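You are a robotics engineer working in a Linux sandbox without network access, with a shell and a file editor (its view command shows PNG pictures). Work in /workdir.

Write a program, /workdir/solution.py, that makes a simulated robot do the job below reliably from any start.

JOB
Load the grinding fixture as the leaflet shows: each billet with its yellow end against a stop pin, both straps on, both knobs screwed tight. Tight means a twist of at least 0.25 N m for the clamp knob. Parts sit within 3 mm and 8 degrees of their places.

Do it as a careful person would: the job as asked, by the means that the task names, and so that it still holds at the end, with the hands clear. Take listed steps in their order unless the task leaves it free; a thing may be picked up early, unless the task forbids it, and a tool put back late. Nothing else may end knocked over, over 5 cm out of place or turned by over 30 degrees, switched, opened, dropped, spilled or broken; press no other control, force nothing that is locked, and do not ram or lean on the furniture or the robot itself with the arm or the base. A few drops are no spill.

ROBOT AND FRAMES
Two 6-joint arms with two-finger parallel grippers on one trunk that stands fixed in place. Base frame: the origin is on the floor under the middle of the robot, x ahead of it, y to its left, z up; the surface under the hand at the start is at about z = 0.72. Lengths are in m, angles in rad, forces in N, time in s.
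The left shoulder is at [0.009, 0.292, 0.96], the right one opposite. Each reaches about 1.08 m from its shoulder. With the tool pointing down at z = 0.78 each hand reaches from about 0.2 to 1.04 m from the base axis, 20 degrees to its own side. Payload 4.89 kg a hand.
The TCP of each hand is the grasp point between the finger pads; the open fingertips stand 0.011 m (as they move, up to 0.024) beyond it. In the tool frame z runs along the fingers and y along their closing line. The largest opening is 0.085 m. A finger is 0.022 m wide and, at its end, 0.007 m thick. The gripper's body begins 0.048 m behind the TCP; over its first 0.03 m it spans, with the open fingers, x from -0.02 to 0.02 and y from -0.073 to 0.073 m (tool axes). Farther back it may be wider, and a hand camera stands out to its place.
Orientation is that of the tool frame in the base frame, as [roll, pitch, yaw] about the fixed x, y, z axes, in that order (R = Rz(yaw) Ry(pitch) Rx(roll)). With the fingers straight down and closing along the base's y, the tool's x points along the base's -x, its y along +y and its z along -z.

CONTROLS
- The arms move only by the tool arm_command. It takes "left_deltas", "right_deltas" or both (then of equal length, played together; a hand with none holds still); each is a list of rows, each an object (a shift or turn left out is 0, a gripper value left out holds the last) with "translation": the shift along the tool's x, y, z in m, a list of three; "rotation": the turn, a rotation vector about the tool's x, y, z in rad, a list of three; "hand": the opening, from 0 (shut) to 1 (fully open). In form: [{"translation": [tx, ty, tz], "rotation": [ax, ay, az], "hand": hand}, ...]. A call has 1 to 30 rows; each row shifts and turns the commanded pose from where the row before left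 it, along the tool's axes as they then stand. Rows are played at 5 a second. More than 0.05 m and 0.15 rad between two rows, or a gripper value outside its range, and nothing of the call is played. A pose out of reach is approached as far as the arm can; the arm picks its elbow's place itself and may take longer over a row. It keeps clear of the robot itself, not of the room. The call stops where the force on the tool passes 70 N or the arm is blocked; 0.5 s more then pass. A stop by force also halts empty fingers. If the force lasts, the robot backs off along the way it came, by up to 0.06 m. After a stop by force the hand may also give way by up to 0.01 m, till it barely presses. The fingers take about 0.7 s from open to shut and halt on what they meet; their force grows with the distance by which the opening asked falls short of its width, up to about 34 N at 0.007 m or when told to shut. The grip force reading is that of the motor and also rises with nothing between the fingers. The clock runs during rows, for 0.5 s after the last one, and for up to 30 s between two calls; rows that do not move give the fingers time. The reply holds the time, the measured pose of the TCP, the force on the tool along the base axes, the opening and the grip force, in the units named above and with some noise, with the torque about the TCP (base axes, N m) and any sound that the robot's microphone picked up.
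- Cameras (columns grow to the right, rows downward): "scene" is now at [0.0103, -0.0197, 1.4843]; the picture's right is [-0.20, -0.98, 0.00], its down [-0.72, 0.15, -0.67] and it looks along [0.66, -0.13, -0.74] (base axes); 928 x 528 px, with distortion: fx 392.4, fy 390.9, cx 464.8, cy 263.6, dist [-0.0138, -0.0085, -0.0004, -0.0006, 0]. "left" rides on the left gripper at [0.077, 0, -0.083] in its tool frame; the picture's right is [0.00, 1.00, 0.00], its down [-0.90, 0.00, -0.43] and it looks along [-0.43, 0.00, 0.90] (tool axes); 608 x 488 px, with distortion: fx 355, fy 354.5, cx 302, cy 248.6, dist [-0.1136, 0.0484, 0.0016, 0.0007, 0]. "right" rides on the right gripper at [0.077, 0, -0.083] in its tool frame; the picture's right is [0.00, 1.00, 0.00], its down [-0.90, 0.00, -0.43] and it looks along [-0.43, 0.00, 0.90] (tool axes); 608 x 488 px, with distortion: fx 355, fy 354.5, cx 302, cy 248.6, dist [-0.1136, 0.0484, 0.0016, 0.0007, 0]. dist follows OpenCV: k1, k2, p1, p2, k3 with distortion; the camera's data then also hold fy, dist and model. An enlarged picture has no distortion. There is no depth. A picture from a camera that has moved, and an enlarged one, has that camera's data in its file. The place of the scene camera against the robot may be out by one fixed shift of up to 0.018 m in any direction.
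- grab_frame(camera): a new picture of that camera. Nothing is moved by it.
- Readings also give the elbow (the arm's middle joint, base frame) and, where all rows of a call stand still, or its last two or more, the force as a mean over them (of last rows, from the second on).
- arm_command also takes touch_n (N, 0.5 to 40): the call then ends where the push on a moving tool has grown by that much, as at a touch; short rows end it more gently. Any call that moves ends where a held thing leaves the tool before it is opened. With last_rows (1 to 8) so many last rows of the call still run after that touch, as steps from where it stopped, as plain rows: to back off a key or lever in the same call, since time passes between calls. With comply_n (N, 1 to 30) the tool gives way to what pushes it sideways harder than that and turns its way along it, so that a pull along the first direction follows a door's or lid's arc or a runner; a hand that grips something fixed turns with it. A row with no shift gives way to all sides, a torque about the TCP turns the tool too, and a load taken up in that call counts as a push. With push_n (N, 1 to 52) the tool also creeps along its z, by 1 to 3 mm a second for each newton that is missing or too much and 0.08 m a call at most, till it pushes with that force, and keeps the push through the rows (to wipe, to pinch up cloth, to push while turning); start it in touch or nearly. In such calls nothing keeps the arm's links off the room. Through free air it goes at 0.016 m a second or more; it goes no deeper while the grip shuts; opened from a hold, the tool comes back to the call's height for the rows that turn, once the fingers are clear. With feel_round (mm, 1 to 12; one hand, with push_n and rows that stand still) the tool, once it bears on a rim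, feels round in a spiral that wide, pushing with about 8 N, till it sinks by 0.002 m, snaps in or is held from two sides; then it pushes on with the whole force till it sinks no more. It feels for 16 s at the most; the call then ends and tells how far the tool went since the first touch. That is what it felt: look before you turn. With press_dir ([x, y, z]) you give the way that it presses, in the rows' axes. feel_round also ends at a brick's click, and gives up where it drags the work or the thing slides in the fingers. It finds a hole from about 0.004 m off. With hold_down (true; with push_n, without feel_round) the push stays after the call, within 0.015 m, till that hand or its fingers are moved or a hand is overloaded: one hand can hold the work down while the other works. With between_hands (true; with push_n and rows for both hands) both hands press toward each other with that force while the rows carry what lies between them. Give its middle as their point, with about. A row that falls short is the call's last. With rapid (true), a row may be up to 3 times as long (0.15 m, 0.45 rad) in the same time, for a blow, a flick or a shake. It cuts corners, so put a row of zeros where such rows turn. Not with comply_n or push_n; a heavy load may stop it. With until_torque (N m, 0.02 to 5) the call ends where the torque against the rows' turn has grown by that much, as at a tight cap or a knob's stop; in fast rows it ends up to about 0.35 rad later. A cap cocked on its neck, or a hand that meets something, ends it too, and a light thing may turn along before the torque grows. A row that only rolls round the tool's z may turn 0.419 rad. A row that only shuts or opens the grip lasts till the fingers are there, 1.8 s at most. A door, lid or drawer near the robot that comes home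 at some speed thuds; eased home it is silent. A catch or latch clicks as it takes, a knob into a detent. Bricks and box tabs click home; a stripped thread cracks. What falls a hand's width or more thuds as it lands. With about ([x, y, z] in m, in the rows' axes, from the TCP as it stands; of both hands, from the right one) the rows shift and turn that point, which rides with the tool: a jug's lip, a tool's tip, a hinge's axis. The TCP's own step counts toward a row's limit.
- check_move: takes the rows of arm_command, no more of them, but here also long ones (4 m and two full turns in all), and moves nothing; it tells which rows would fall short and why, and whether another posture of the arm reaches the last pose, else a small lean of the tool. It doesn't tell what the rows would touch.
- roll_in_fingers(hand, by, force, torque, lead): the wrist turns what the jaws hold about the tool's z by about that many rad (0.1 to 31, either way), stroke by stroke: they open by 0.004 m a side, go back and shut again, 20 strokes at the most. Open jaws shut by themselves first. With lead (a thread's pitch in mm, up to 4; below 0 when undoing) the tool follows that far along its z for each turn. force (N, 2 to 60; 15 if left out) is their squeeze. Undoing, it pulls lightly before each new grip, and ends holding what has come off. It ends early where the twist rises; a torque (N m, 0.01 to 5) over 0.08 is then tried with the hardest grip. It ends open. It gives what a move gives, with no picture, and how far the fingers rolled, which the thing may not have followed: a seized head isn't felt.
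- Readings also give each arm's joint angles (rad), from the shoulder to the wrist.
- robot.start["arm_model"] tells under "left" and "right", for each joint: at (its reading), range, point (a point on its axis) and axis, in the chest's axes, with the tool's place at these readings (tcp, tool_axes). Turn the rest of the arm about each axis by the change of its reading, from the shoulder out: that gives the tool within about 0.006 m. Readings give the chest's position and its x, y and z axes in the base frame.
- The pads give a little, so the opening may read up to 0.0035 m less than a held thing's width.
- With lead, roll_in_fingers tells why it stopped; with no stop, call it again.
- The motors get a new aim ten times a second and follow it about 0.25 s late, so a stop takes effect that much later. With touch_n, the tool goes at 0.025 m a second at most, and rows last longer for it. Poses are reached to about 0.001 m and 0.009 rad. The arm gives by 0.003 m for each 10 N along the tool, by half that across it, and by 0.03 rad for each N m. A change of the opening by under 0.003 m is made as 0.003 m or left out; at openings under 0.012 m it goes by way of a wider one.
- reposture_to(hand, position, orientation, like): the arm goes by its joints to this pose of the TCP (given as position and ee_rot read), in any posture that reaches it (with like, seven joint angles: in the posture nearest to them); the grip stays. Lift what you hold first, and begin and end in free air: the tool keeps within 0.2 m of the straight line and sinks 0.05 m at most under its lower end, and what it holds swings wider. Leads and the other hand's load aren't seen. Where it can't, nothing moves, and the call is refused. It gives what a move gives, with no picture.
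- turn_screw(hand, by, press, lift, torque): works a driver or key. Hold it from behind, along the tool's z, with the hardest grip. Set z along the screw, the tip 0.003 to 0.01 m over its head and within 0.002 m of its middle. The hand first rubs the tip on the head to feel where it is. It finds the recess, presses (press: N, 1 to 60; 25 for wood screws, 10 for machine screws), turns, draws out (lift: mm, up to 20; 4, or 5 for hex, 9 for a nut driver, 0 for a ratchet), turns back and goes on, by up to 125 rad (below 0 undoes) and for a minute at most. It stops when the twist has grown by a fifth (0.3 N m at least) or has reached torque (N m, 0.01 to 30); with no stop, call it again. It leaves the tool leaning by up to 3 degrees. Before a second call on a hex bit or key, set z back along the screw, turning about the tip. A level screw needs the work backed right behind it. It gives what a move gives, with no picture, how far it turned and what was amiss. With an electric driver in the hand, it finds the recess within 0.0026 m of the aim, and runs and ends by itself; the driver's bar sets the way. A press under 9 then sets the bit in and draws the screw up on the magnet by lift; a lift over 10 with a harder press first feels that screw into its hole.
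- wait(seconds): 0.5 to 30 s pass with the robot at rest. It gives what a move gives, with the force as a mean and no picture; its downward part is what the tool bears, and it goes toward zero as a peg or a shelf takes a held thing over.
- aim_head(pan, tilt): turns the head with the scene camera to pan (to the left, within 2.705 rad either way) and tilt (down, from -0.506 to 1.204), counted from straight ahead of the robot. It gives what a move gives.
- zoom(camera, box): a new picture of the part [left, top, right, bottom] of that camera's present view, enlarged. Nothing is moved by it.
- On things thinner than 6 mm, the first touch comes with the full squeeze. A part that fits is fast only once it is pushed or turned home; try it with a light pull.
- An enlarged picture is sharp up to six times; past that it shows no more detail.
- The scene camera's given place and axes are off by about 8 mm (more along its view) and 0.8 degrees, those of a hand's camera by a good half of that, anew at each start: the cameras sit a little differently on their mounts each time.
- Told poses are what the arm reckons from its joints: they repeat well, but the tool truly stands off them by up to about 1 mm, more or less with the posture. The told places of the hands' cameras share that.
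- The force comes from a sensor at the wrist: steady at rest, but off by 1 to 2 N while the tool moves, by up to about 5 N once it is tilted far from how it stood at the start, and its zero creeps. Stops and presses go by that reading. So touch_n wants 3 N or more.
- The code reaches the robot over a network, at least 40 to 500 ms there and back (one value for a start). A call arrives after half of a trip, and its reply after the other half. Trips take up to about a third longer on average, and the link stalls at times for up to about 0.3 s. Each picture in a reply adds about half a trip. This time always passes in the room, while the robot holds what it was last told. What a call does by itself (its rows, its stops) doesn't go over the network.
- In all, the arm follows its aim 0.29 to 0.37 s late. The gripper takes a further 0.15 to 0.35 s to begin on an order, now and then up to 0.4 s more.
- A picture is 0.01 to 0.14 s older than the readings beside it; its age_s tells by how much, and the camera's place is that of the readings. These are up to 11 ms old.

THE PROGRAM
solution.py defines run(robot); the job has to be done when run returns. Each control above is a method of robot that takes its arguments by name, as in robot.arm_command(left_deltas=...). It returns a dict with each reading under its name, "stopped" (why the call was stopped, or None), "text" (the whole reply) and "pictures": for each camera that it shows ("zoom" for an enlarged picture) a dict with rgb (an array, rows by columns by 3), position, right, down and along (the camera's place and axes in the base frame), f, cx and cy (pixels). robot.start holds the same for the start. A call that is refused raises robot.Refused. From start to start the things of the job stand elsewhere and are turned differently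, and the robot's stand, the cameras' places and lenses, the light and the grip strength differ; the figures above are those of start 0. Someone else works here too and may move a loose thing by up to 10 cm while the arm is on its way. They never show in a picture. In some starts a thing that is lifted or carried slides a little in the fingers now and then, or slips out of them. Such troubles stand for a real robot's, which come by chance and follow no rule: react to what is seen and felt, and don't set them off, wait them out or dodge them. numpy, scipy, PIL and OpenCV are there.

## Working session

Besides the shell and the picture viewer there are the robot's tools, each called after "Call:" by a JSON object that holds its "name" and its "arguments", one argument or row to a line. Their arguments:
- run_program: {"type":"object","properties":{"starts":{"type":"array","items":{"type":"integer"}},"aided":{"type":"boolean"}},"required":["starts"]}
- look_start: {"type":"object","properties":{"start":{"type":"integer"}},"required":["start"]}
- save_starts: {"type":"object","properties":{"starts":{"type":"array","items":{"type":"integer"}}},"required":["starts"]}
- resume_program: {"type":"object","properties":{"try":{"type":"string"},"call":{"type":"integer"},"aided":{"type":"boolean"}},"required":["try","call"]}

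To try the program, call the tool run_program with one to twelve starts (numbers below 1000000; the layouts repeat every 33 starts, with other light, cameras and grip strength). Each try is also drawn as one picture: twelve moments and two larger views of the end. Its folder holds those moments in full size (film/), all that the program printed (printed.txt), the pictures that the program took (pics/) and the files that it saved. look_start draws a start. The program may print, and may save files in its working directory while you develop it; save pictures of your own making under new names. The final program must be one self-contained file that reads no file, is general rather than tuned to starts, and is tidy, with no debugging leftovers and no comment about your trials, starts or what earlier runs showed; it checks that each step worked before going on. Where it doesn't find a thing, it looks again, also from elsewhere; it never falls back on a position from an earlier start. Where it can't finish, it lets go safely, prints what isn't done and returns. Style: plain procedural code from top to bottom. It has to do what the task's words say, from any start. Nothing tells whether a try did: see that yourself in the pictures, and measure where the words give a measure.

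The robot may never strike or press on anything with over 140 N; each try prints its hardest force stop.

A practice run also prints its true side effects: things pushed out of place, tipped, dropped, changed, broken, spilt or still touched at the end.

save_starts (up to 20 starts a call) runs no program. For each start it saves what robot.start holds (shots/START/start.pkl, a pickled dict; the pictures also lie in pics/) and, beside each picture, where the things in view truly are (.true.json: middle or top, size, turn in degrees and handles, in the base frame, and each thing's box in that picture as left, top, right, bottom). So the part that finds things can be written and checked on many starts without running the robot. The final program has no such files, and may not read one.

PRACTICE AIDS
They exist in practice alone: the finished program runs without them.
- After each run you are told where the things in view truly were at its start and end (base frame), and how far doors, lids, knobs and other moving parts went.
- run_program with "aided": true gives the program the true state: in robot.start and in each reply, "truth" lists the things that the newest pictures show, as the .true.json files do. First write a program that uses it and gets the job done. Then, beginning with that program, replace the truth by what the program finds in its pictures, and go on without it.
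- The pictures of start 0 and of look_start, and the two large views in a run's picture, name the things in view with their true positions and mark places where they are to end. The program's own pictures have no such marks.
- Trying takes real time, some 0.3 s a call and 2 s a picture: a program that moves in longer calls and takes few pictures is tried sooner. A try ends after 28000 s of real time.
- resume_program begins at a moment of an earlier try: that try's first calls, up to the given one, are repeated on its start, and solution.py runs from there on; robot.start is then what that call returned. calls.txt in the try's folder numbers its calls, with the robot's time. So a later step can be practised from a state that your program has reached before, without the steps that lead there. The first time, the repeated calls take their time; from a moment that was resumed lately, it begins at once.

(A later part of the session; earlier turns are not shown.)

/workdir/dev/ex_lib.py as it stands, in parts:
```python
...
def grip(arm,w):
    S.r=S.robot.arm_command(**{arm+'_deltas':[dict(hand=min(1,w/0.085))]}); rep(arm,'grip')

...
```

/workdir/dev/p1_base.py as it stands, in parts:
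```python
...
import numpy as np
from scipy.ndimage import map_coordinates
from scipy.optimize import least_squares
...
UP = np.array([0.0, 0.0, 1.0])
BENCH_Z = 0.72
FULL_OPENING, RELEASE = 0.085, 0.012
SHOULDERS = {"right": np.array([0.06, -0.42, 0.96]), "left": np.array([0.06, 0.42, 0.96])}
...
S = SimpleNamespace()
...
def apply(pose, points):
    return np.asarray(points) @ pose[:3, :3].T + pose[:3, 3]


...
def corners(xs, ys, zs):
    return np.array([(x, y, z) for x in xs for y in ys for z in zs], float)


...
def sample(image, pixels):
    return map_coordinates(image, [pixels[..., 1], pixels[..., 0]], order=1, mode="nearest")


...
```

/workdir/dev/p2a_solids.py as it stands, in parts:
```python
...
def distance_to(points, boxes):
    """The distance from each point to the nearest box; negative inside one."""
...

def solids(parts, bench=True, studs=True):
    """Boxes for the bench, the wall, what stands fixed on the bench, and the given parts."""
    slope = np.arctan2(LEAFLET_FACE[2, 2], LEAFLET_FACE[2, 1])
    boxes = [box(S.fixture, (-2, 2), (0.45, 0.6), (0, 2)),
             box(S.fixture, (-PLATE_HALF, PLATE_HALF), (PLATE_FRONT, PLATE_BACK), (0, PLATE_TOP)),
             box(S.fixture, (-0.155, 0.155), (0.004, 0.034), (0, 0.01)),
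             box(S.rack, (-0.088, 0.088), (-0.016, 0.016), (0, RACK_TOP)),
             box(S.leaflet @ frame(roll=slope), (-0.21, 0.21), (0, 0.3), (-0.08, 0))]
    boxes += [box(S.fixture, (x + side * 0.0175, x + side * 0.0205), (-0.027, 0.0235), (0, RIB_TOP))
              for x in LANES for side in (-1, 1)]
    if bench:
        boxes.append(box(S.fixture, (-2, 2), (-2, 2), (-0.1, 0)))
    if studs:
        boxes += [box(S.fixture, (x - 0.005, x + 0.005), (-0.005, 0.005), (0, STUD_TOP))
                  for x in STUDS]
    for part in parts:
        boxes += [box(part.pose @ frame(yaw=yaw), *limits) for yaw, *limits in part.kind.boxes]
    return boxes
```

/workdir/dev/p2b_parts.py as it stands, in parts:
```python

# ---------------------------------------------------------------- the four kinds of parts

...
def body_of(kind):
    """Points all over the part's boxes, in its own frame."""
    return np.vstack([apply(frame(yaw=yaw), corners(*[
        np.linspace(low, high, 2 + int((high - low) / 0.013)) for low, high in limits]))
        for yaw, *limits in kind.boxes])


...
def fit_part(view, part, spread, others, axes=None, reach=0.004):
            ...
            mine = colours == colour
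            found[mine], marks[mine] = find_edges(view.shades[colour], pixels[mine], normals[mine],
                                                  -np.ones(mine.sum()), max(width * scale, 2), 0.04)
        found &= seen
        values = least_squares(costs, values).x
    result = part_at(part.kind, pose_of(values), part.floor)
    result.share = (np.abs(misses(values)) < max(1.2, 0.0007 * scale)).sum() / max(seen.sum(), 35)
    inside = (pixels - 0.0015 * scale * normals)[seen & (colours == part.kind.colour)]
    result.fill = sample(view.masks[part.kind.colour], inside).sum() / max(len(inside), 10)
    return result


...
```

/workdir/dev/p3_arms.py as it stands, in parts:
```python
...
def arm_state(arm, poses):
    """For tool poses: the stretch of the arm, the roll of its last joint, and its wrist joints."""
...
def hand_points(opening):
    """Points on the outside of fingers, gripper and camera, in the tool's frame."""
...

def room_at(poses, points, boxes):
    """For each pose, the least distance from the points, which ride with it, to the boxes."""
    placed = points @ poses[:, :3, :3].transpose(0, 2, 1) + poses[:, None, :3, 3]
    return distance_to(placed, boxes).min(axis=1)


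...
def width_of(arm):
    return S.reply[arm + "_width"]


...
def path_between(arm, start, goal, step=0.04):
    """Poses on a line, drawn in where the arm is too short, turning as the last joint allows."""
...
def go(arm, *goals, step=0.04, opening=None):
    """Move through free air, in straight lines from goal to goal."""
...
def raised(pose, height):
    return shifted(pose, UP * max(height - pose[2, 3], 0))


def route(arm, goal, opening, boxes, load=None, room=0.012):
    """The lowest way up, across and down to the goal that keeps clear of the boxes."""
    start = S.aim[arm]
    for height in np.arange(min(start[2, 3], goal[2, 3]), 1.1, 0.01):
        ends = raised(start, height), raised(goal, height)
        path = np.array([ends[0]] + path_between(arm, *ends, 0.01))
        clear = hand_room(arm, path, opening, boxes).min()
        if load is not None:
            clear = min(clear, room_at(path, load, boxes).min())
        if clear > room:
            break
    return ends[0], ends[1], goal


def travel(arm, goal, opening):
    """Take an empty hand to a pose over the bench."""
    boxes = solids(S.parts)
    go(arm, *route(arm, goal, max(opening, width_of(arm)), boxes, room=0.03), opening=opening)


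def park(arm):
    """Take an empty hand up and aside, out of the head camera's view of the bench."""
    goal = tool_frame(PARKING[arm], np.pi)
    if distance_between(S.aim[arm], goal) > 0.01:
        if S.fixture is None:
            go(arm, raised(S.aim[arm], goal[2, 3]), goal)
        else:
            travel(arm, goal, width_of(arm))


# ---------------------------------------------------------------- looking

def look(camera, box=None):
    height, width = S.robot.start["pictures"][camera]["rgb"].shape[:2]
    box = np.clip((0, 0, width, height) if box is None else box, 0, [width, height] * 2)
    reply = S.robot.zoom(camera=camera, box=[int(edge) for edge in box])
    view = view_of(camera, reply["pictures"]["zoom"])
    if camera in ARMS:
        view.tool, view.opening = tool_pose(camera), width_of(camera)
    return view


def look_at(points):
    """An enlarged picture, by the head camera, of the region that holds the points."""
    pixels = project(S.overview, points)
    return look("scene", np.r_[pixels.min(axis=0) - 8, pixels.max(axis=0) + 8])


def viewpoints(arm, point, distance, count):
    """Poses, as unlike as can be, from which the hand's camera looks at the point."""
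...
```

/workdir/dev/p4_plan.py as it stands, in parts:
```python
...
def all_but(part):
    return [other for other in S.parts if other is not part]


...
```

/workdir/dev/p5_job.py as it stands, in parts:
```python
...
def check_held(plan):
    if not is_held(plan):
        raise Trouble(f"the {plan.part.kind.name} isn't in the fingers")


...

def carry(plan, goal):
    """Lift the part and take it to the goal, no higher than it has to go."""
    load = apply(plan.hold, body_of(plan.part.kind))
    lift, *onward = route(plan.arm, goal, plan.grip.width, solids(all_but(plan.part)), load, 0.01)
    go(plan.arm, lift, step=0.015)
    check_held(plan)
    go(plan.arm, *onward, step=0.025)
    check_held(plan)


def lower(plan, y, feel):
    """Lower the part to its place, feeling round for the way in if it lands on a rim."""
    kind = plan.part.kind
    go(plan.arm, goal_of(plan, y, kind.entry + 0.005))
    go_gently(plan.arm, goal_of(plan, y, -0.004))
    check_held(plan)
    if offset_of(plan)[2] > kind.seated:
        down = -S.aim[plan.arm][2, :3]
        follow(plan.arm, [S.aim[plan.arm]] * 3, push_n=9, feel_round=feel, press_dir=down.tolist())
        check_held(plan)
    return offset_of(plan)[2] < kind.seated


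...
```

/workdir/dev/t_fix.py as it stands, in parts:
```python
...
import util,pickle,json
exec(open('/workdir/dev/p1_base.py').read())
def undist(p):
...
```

View /tmp/a.png

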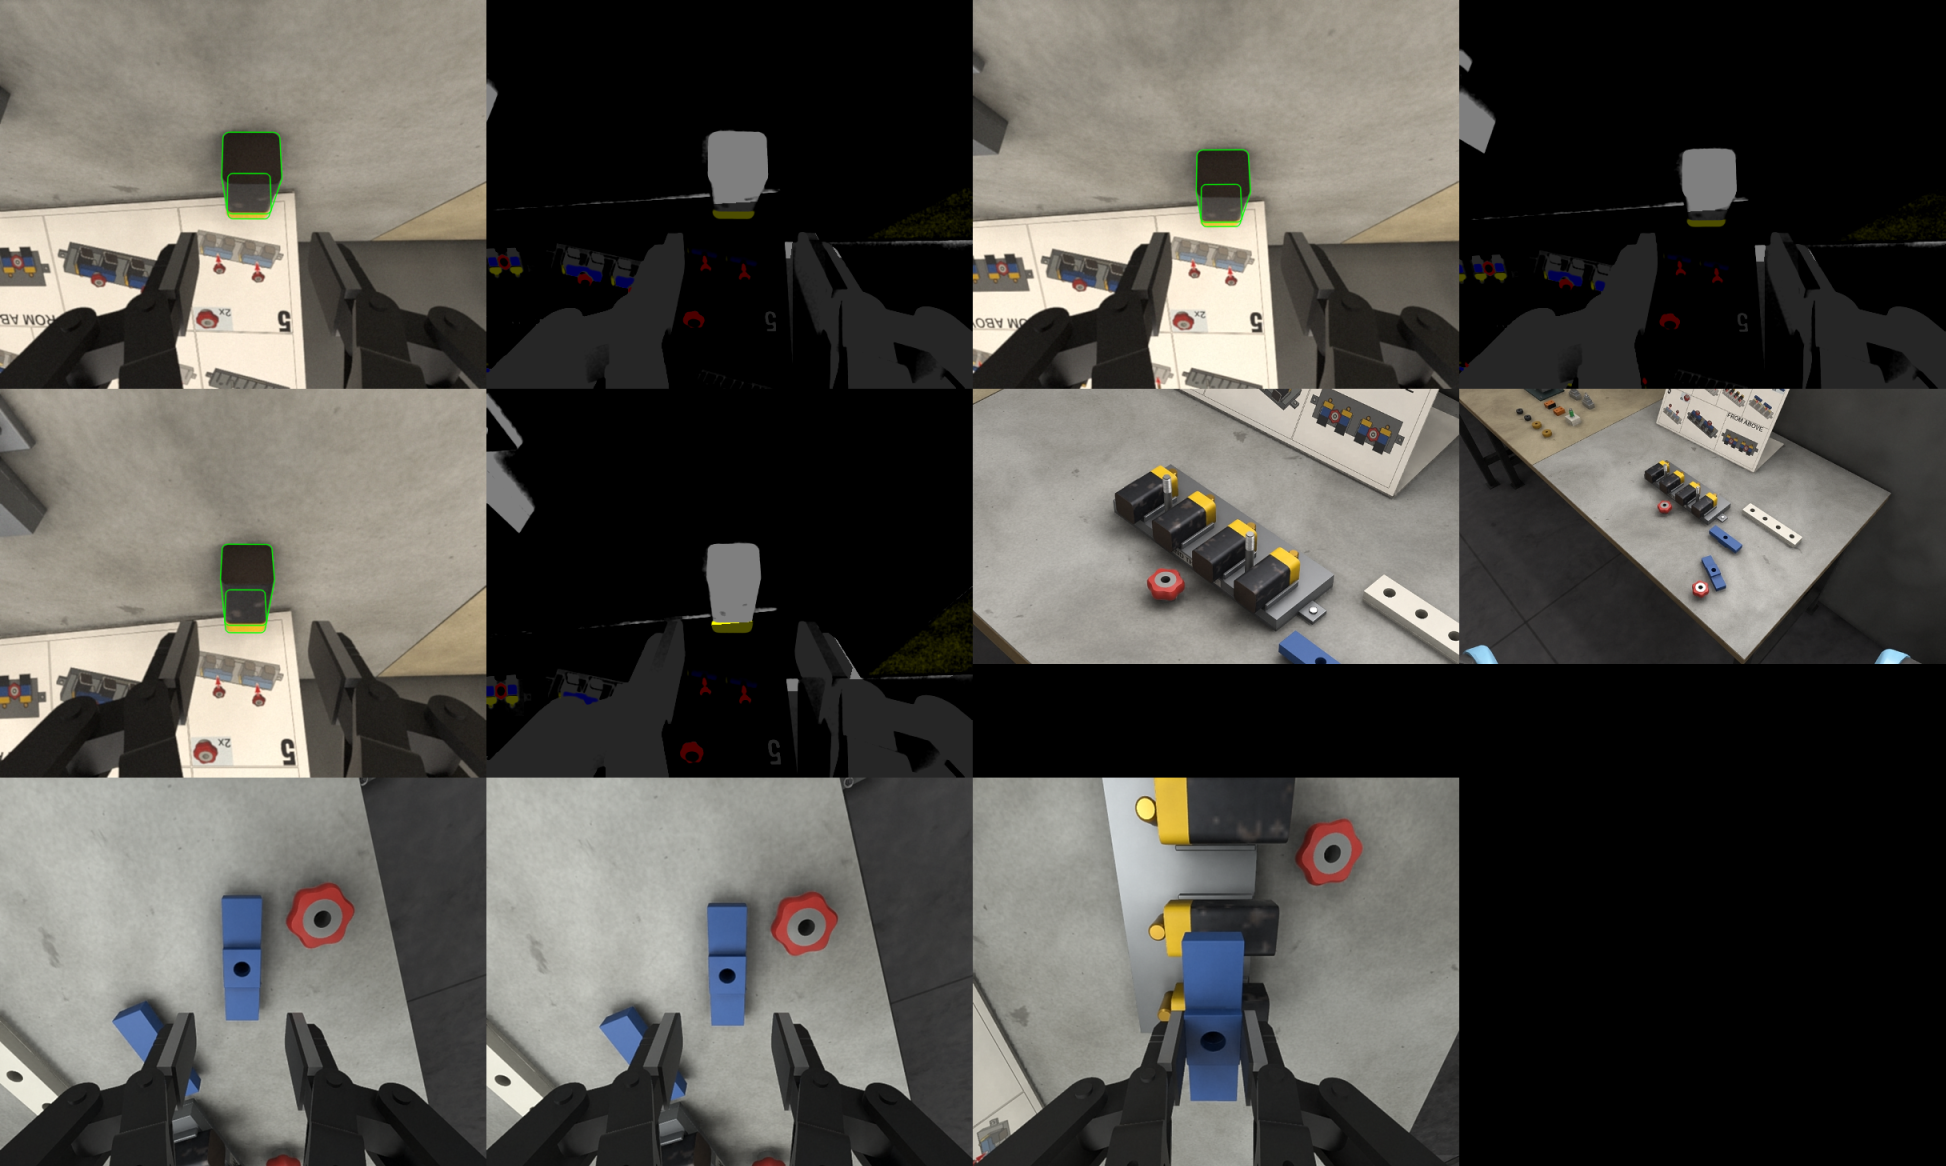

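```bash
cd /workdir/dev; cat > ed.py <<'E'
def sub(f,a,b):
    s=open(f).read(); assert s.count(a)==1,(f,a,s.count(a)); open(f,'w').write(s.replace(a,b))
def cut(f,a,b,new):
    s=open(f).read(); i=s.index(a); j=s.index(b,i) if b else len(s); open(f,'w').write(s[:i]+new+s[j:])
E
python - <<'E'
from ed import *
sub('p2b_parts.py','''    result.fill = sample(view.masks[part.kind.colour], inside).sum() / max(len(inside), 10)
''','''    result.fill = np.append(sample(view.masks[part.kind.colour], inside), [result.share] * 3).mean()
''')
sub('p2a_solids.py','''def solids(parts''','''def lift_over(points, boxes, room):
    """How far each point has to rise, or may sink, to be just that much room above the boxes."""
    into, half = (np.array(column) for column in zip(*boxes))
    enters, leaves = -np.inf, np.inf
    for axis in range(3):
        rate = into[:, axis, 2] + 1e-9
        middle = -(points @ into[:, axis, :3].T + into[:, axis, 3]) / rate
        reach = (half[:, axis] + room) / np.abs(rate)
        enters, leaves = np.maximum(enters, middle - reach), np.minimum(leaves, middle + reach)
    return np.where(enters < leaves, leaves, -np.inf).max(axis=-1)


def solids(parts''')
cut('p3_arms.py','def room_at','# ------','''def riding(poses, points):
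    return points @ poses[:, :3, :3].transpose(0, 2, 1) + poses[:, None, :3, 3]


def hand_room(arm, poses, opening, boxes):
    """For each tool pose, the least distance from the hand and the wrist to the boxes."""
    return np.minimum(distance_to(riding(poses, hand_points(opening)), boxes).min(axis=1),
                      distance_to(arm_state(arm, poses).wrist, boxes).min(axis=1) - WRIST_RADIUS)


def least_heights(arm, poses, points, boxes, room):
    """For each tool pose, the height at which the wrist and the tool's points clear the boxes."""
    wrist = lift_over(arm_state(arm, poses).wrist, boxes, room + WRIST_RADIUS).max(axis=1)
    lift = np.maximum(lift_over(riding(poses, points), boxes, room).max(axis=1), wrist)
    return np.minimum(poses[:, 2, 3] + lift, CEILING)


''')
cut('p3_arms.py','def route(','def park','''def travel(arm, goal, opening):
    """Take an empty hand up, across and down to a pose over the bench."""
    start = S.aim[arm]
    path = np.array([start] + path_between(arm, start, goal, 0.01))
    points = hand_points(max(opening, width_of(arm)))
    height = least_heights(arm, path, points, solids(S.parts), 0.025).max()
    go(arm, raised(start, height), raised(goal, height), goal, opening=opening)


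def low_route(arm, goal, points, boxes):
    """A way to the goal that stays close over the bench, going round things rather than over them.

    The lower a part is carried, the less far it falls if it slips out of the fingers.
    """
    start, best, best_cost = S.aim[arm], None, np.inf
    direct = path_between(arm, start, goal, 0.015)
    bends = apply(S.fixture, corners(np.arange(-0.35, 0.4, 0.05), np.arange(-0.17, 0.12, 0.04), [0]))
    bends = np.vstack([direct[len(direct) // 2][:2, 3], bends[:, :2]])
    legs = np.linalg.norm(bends[:, None] - [start[:2, 3], goal[:2, 3]], axis=2) + 1e-6
    for index in np.argsort(legs.sum(axis=1))[:40]:
        bend = direct[int((len(direct) - 1) * legs[index, 0] / legs[index].sum())].copy()
        bend[:2, 3] = bends[index]
        path = np.array([start] + path_between(arm, start, bend, 0.015)
                        + path_between(arm, bend, goal, 0.015))
        path[:, 2, 3] = maximum_filter1d(least_heights(arm, path, points, boxes, 0.012), 3)
        path = np.array([start, *path, goal])
        steps = np.linalg.norm(np.diff(path[:, :3, 3], axis=0), axis=1)
        falls = riding(path, points)[:, :, 2].min(axis=1) - BENCH_Z
        cost = steps @ (falls[1:] + falls[:-1] + 0.01) + (arm_state(arm, path).stretch < 0.28).any()
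        if cost < best_cost:
            best, best_cost = path[1:], cost
    return best


''')
sub('p1_base.py','from scipy.ndimage import map_coordinates','from scipy.ndimage import map_coordinates, maximum_filter1d')
sub('p1_base.py','BENCH_Z = 0.72\n','BENCH_Z, CEILING = 0.72, 1.1\n')
sub('p1_base.py','FULL_OPENING, RELEASE = 0.085, 0.012','FULL_OPENING, RELEASE, WRIST_RADIUS = 0.085, 0.012, 0.075')
cut('p5_job.py','def carry(','def lower','''def carry(plan, goal):
    points = np.vstack([hand_points(plan.grip.width), apply(plan.hold, body_of(plan.part.kind))])
    go(plan.arm, *low_route(plan.arm, goal, points, solids(all_but(plan.part))), step=0.016)
    check_held(plan)


''')
E
grep -n "room_at\|route(" p*.py; cat t_plan.py
```

```text
p3_arms.py:152:def low_route(arm, goal, points, boxes):
p5_job.py:141:    go(plan.arm, *low_route(plan.arm, goal, points, solids(all_but(plan.part))), step=0.016)
exec(open('/workdir/dev/lib.py').read())
import json
FX=pickle.load(open('fix.pkl','rb'))
def setup(n):
    S.fixture,_,S.leaflet,S.rack=FX[n]; S.fixture_for={a:S.fixture for a in ARMS}; S.failed_poses=[]
    T=[]
    for c in ('scene','left','right'):
        for t in json.load(open(f'/workdir/shots/{n}/pics/000_{c}.true.json'))['things']:
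            if t['name'] in NAMES and not any(t['centre']==u['centre'] for u in T): T.append(t)
    S.parts=[true_part(t) for t in T]
def tilt(p): return np.degrees(np.arctan2(p[:3,2]@np.r_[p[:2,0]/np.linalg.norm(p[:2,0]),0],-p[2,2]))
def simulate(verbose=True):
    out=[];tm=0
    for kind in KINDS:
        loose=[p for p in S.parts if p.kind is kind]; vacant=list(range(len(kind.places)))
        for _ in range(10):
            if not vacant or not loose: break
            t=time.time(); p=make_plan(loose,vacant); tm=max(tm,time.time()-t)
            if p is None:
                out.append('NONE %s %s'%(kind.name,[apply(inverse(S.fixture),q.pose[:3,3])[:2].round(2) for q in loose]))
                q=loose.pop(); q.pose=S.fixture@kind.places[vacant.pop()]; continue
            out.append('%s%s%s:%.0f(%.1f)'%(kind.name[-3],p.arm[0].upper(),'s' if p.place is None else p.place,tilt(p.pick),p.cost))
            p.part.pose=p.target
            if p.place is not None: vacant.remove(p.place); loose=[q for q in loose if q is not p.part]
    return out,tm
if __name__=='__main__':
  for n in range(20):
    setup(n); out,tm=simulate()
    print(n,len(S.parts),'%.0f'%np.degrees(yaw_of(S.fixture)),'%.1fs'%tm,*out,flush=True)
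```

```bash
cd /workdir/dev && wc -l p[0-9]*.py && cat p1_base.py p2a_solids.py
```

```text
  286 p1_base.py
   49 p2a_solids.py
  334 p2b_parts.py
  274 p3_arms.py
  103 p4_plan.py
  313 p5_job.py
 1359 total
"""Load the grinding fixture in the leaflet's order: stop pins, billets, straps, knobs.

The head camera finds the fixture and the loose parts. Both hand cameras are calibrated on the
fixture; they measure each part before it is gripped, in the fingers, and in its place. A part
that no hand can take straight to its place is first set down, upright, in front of the fixture.
Poses are 4 x 4 matrices in the base frame; lengths are in m, angles in rad.
"""
from types import SimpleNamespace

import cv2
import numpy as np
from scipy.ndimage import map_coordinates, maximum_filter1d
from scipy.optimize import least_squares
from scipy.signal import fftconvolve
from scipy.spatial.transform import Rotation

ARMS = ("right", "left")
UP = np.array([0.0, 0.0, 1.0])
BENCH_Z, CEILING = 0.72, 1.1
FULL_OPENING, RELEASE, WRIST_RADIUS = 0.085, 0.012, 0.075
SHOULDERS = {"right": np.array([0.06, -0.42, 0.96]), "left": np.array([0.06, 0.42, 0.96])}
PARKING = {"right": (0.35, -0.45, 1.05), "left": (0.40, 0.50, 1.05)}
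CAMERA_AT, CAMERA_ALONG = np.array([0.077, 0, -0.083]), np.array([-0.43, 0, 0.90])

# The fixture's frame: on the bench between the studs, x along the plate, y toward the stop pins.
PLATE_TOP, RIB_TOP, STUD_TOP = 0.020, 0.028, 0.0817
PLATE_HALF, PLATE_FRONT, PLATE_BACK = 0.135, -0.0288, 0.0662
LANES = (-0.098, -0.034, 0.034, 0.098)
STUDS = (-0.066, 0.066)
PITCH, TIGHT = 1.5, 0.45
HOLE_Y = 0.0356
WORK_AREA = ((-0.48, 0.46), (-0.245, 0.36))
FIXTURE_BOUNDS = np.array([(x, y, z) for x in (-0.16, 0.16) for y in (-0.05, 0.07) for z in (0, 0.1)])
LEAFLET_FACE = np.array([(-0.21, 0, 0), (0.21, 0, 0), (0.21, 0.138, 0.265), (-0.21, 0.138, 0.265)])
RACK_TOP = 0.016
RACK_FACE = np.array([(-0.088, -0.016, RACK_TOP), (0.088, -0.016, RACK_TOP),
                      (0.088, 0.016, RACK_TOP), (-0.088, 0.016, RACK_TOP)])

# How far a part may shift and turn in a fit: on the level, leaning on something, in the fingers.
RESTING = np.array([0.01, 0.01, 0, 0, 0, 0.3])
ON_AXIS = np.array([0.0005, 0.0005, 0.01, 0, 0, 0.3])
LEANING = np.array([0.01, 0.01, 0.005, 0.2, 0.2, 0.3])
PINCHED = np.array([0.003, 0.0005, 0.003, 0.005, 0.08, 0.01])
SLIDES = [(drop, swing) for swing in (0, -0.25, 0.25, -0.5, 0.5, -0.75, 0.75) for drop in (0, 0.007)]

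# What is known while the program runs.
S = SimpleNamespace()


class Trouble(Exception):
    """A step didn't work; the text says which."""


# ---------------------------------------------------------------- geometry

def frame(position=(0, 0, 0), yaw=0.0, pitch=0.0, roll=0.0):
    pose = np.eye(4)
    pose[:3, :3] = Rotation.from_euler("xyz", [roll, pitch, yaw]).as_matrix()
    pose[:3, 3] = position
    return pose


def nudge(shift_and_turn):
    pose = np.eye(4)
    pose[:3, :3] = Rotation.from_rotvec(shift_and_turn[3:]).as_matrix()
    pose[:3, 3] = shift_and_turn[:3]
    return pose


def tool_frame(position, yaw, tilt=0.0):
    """Fingers down, the camera's side toward yaw; a tilt points the fingers toward that side."""
    return frame(position, yaw, -tilt, np.pi)


def shifted(pose, shift):
    pose = pose.copy()
    pose[..., :3, 3] += shift
    return pose


def backed(pose, distance):
    return shifted(pose, -distance * pose[..., :3, 2])


def apply(pose, points):
    return np.asarray(points) @ pose[:3, :3].T + pose[:3, 3]


def inverse(pose):
    return np.linalg.inv(pose)


def yaw_of(pose):
    return np.arctan2(pose[1, 0], pose[0, 0])


def angle_between(a, b):
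    return np.arccos(np.clip((np.trace(a[:3, :3].T @ b[:3, :3]) - 1) / 2, -1, 1))


def distance_between(a, b):
    return np.linalg.norm(a[:3, 3] - b[:3, 3])


def wrapped(angle):
    return (angle + np.pi) % (2 * np.pi) - np.pi


def circle(radius, z=0.0, count=24):
    angles = np.arange(count) * 2 * np.pi / count
    return np.c_[radius * np.cos(angles), radius * np.sin(angles), np.full(count, z)]


def corners(xs, ys, zs):
    return np.array([(x, y, z) for x in xs for y in ys for z in zs], float)


# ---------------------------------------------------------------- pictures

def told_pose(picture):
    pose = np.eye(4)
    pose[:3] = np.array([picture[key] for key in ("right", "down", "along", "position")]).T
    return pose


def view_of(camera, picture):
    return SimpleNamespace(camera=camera, told=told_pose(picture), rgb=np.asarray(picture["rgb"]),
                           f=picture["f"], centre=np.array([picture["cx"], picture["cy"]]))


def camera_pose(view, mount=None):
    return view.told @ nudge(S.mount[view.camera] if mount is None else mount)


def project(view, points, mount=None):
    seen = apply(inverse(camera_pose(view, mount)), points)
    return view.centre + view.f * seen[..., :2] / np.maximum(seen[..., 2:], 0.01)


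def at_height(view, pixel, z):
    pose = camera_pose(view)
    ray = pose[:3, :3] @ np.append((pixel - view.centre) / view.f, 1.0)
    return pose[:3, 3] + ray * (z - pose[2, 3]) / min(ray[2], -0.01)


def pixels_per_metre(view, point):
    return view.f / max(apply(inverse(camera_pose(view)), point)[2], 0.02)


def sample(image, pixels):
    return map_coordinates(image, [pixels[..., 1], pixels[..., 0]], order=1, mode="nearest")


def in_picture(view, pixels, margin=3):
    height, width = view.rgb.shape[:2]
    return ((pixels >= margin) & (pixels < [width - margin, height - margin])).all(axis=-1)


def grey_of(view):
    """The logarithm of the brightness, so that contrasts don't depend on the light."""
    return np.log(cv2.GaussianBlur(view.rgb.astype(np.float32).mean(axis=2), (0, 0), 0.7) + 25)


def find_edges(image, pixels, normals, signs, reach, least):
    """Along each normal, the best step that rises (sign 1), falls (-1) or does either (0)."""
    offsets = np.arange(-reach, reach + 0.1, 0.2)
    line = pixels[:, None] + offsets[:, None] * normals[:, None]
    step = sample(image, line + normals[:, None]) - sample(image, line - normals[:, None])
    step = np.where(signs[:, None] == 0, np.abs(step), step * signs[:, None])
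    best = (step * (1 - 0.3 * (offsets / reach) ** 2)).argmax(axis=1)
    rows = np.arange(len(pixels))
    found = (step[rows, best] > least) & (best > 0) & (best < len(offsets) - 1)
    return found, line[rows, best]


# ---------------------------------------------------------------- the fixture and its neighbours

def fixture_edges(ribs=False):
    """Points on the fixture's edges, their outward normals, and how the brightness changes."""
    ring, along = circle(1.0), np.linspace(-0.95, 0.95, 24)
    middle, half = (PLATE_BACK + PLATE_FRONT) / 2, (PLATE_BACK - PLATE_FRONT) / 2
    edges = [(0.0061 * ring + (x, HOLE_Y, PLATE_TOP), ring, 1) for x in LANES]
    for side in (-1, 1):
        edges.append((corners(along * PLATE_HALF, [middle + side * half], [PLATE_TOP]),
                      (0, side, 0), min(side, 0)))
        edges.append((corners([side * PLATE_HALF], middle + along * half, [PLATE_TOP]),
                      (side, 0, 0), 0))
        if ribs:
            edges += [(corners([x + side * 0.019], along * 0.025, [PLATE_TOP]), (1, 0, 0), 0)
                      for x in LANES]
    if not ribs:
        edges += [(0.004 * ring + (x, 0, STUD_TOP), ring, -1) for x in STUDS]
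    return (np.vstack([points for points, _, _ in edges]),
            np.vstack([np.broadcast_to(normal, (24, 3)) for _, normal, _ in edges]),
            np.repeat([sign for _, _, sign in edges], 24))


def seek_fixture(view, centre, span, yaws):
    """Match the directions of the fixture's edges in a top view; gives the likeliest pose."""
    cell = 0.002
    axis = np.arange(-span, span, cell)
    x, y = np.meshgrid(centre[0] + axis, centre[1] + axis)
    pixels = project(view, np.dstack([x, y, np.full_like(x, BENCH_Z + PLATE_TOP + 0.002)]))
    blur = max(0.4 * cell * pixels_per_metre(view, [*centre[:2], BENCH_Z]), 0.3)
    top = sample(cv2.GaussianBlur(grey_of(view), (0, 0), blur), pixels)
    slope = np.gradient(top, axis=1) + 1j * np.gradient(top, axis=0)
    field = slope ** 2 / (np.abs(slope) ** 2 + 0.03 ** 2) * in_picture(view, pixels)
    points, normals, _ = fixture_edges(ribs=True)
    best, best_score = None, -np.inf
    for yaw in yaws:
        turn = frame(yaw=yaw)
        cells = np.round(apply(turn, points)[:, :2] / cell).astype(int)
        pattern = np.zeros((161, 161), complex)
        np.add.at(pattern, (80 - cells[:, 1], 80 - cells[:, 0]),
                  (apply(turn, normals) @ [1, -1j, 0]) ** 2)
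        score = fftconvolve(field, pattern, "same").real.astype(np.float32) / len(points)
        score = cv2.GaussianBlur(score, (0, 0), 0.7)
        peak = np.unravel_index(score.argmax(), score.shape)
        if score[peak] > best_score:
            best, best_score = frame([x[peak], y[peak], BENCH_Z], yaw), score[peak]
    return best


def fit_fixture(views, guesses, firmness, expected=None):
    """Fit the fixture's pose and the camera's place on its mount to the edges in the views.

    Each view's guess is where the fixture seems to be in it. firmness says, for x, y, z and yaw,
    how far it may be from the expected pose, or else from the first guess. Gives the pose, the
    mount, and the share of the edges that fit.
    """
    points, normals, signs = fixture_edges()
    tangents = np.cross(UP, normals)
    greys = [grey_of(view) for view in views]
    expected = guesses[0] if expected is None else expected
    start = np.append(expected[:3, 3], yaw_of(expected))
    spread = np.r_[0.008, 0.008, 0.012, 0.012, 0.012, 0.012, firmness]
    values = np.zeros(10)

    def pose_of(v):
        return frame(start[:3] + v[6:9], start[3] + v[9])

    def misses(v):
        placed = apply(pose_of(v), points)
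        return np.concatenate([((project(view, placed[found], v[:6]) - marks) * across).sum(axis=1)
                               for view, (found, marks, across) in zip(views, seen)])

    for turn, reach in enumerate((0.004, 0.003, 0.002, 0.0012, 0.0012)):
        seen = []
        for view, grey, guess in zip(views, greys, guesses):
            pose, mount = (guess, None) if turn == 0 else (pose_of(values), values[:6])
            pixels = project(view, apply(pose, points), mount)
            along = project(view, apply(pose, points + 1e-4 * tangents), mount) - pixels
            across = along[:, ::-1] * [-1, 1] / np.linalg.norm(along, axis=1, keepdims=True)
            found, marks = find_edges(grey, pixels, across, signs,
                                      max(2.0, reach * pixels_per_metre(view, pose[:3, 3])), 0.06)
            found &= in_picture(view, pixels)
            seen.append((found, marks[found], across[found]))
        for scale in (30.0, 3.0, 1.0) if turn == 0 else (0.6,):
            values = spread * least_squares(
                lambda v: np.append(misses(v * spread), 2 * v), values / spread,
                loss="cauchy", f_scale=scale).x
    share = (np.abs(misses(values)) < 1.0).sum() / (len(points) * len(views))
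    return pose_of(values), values[:6], share


def seek_bright_face(view, face, usual, spans):
    """Find a white four-cornered face near its usual pose by the contrast along its border."""
    steps = np.linspace(0.05, 0.95, 16)[:, None]
    inner, outer = [], []
    for a, b, c in zip(face, np.roll(face, -1, axis=0), np.roll(face, -2, axis=0)):
        inward = 0.003 * (c - b) / np.linalg.norm(c - b)
        inner.append(a + steps * (b - a) + inward)
        outer.append(a + steps * (b - a) - inward)
    border, grey = np.array([np.vstack(inner), np.vstack(outer)]), grey_of(view)
    best = usual
    for span_x, span_y, span_yaw, cell in (spans + (0.004,), (0.004, 0.004, 0.03, 0.001)):
        shifts = corners(np.arange(-span_x, span_x + 1e-6, cell),
                         np.arange(-span_y, span_y + 1e-6, cell), [0]) @ best[:3, :3].T
        found = []
        for yaw in np.linspace(-span_yaw, span_yaw, 2 * int(span_yaw / (5 * cell)) + 1):
            pose = best @ frame(yaw=yaw)
            seen = sample(grey, project(view, apply(pose, border) + shifts[:, None, None]))
            score = np.clip(seen[:, 0] - seen[:, 1], -0.25, 0.25).mean(axis=1)
            found.append((score.max(), shifted(pose, shifts[score.argmax()])))
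        best = max(found, key=lambda item: item[0])[1]
    return best


# ---------------------------------------------------------------- solid things

def box(pose, xs, ys, zs):
    """A box as the transform into its own frame and its half sizes."""
    limits = np.array([xs, ys, zs], float)
    return inverse(pose @ frame(limits.mean(axis=1))), np.abs(limits[:, 1] - limits[:, 0]) / 2


def distance_to(points, boxes):
    """The distance from each point to the nearest box; negative inside one."""
    into, half = (np.array(column) for column in zip(*boxes))
    x, y, z = (np.abs(points @ into[:, axis, :3].T + into[:, axis, 3]) - half[:, axis]
               for axis in range(3))
    outside = np.sqrt(np.maximum(x, 0) ** 2 + np.maximum(y, 0) ** 2 + np.maximum(z, 0) ** 2)
    return (outside + np.minimum(np.maximum(np.maximum(x, y), z), 0)).min(axis=-1)


def lift_over(points, boxes, room):
    """How far each point has to rise, or may sink, to be just that much room above the boxes."""
    into, half = (np.array(column) for column in zip(*boxes))
    enters, leaves = -np.inf, np.inf
    for axis in range(3):
        rate = into[:, axis, 2] + 1e-9
        middle = -(points @ into[:, axis, :3].T + into[:, axis, 3]) / rate
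        reach = (half[:, axis] + room) / np.abs(rate)
        enters, leaves = np.maximum(enters, middle - reach), np.minimum(leaves, middle + reach)
    return np.where(enters < leaves, leaves, -np.inf).max(axis=-1)


def solids(parts, bench=True, studs=True):
    """Boxes for the bench, the wall, what stands fixed on the bench, and the given parts."""
    slope = np.arctan2(LEAFLET_FACE[2, 2], LEAFLET_FACE[2, 1])
    boxes = [box(S.fixture, (-2, 2), (0.45, 0.6), (0, 2)),
             box(S.fixture, (-PLATE_HALF, PLATE_HALF), (PLATE_FRONT, PLATE_BACK), (0, PLATE_TOP)),
             box(S.fixture, (-0.155, 0.155), (0.004, 0.034), (0, 0.01)),
             box(S.rack, (-0.088, 0.088), (-0.016, 0.016), (0, RACK_TOP)),
             box(S.leaflet @ frame(roll=slope), (-0.21, 0.21), (0, 0.3), (-0.08, 0))]
    boxes += [box(S.fixture, (x + side * 0.0175, x + side * 0.0205), (-0.027, 0.0235), (0, RIB_TOP))
              for x in LANES for side in (-1, 1)]
    if bench:
        boxes.append(box(S.fixture, (-2, 2), (-2, 2), (-0.1, 0)))
    if studs:
        boxes += [box(S.fixture, (x - 0.005, x + 0.005), (-0.005, 0.005), (0, STUD_TOP))
                  for x in STUDS]
    for part in parts:
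        boxes += [box(part.pose @ frame(yaw=yaw), *limits) for yaw, *limits in part.kind.boxes]
    return boxes
```

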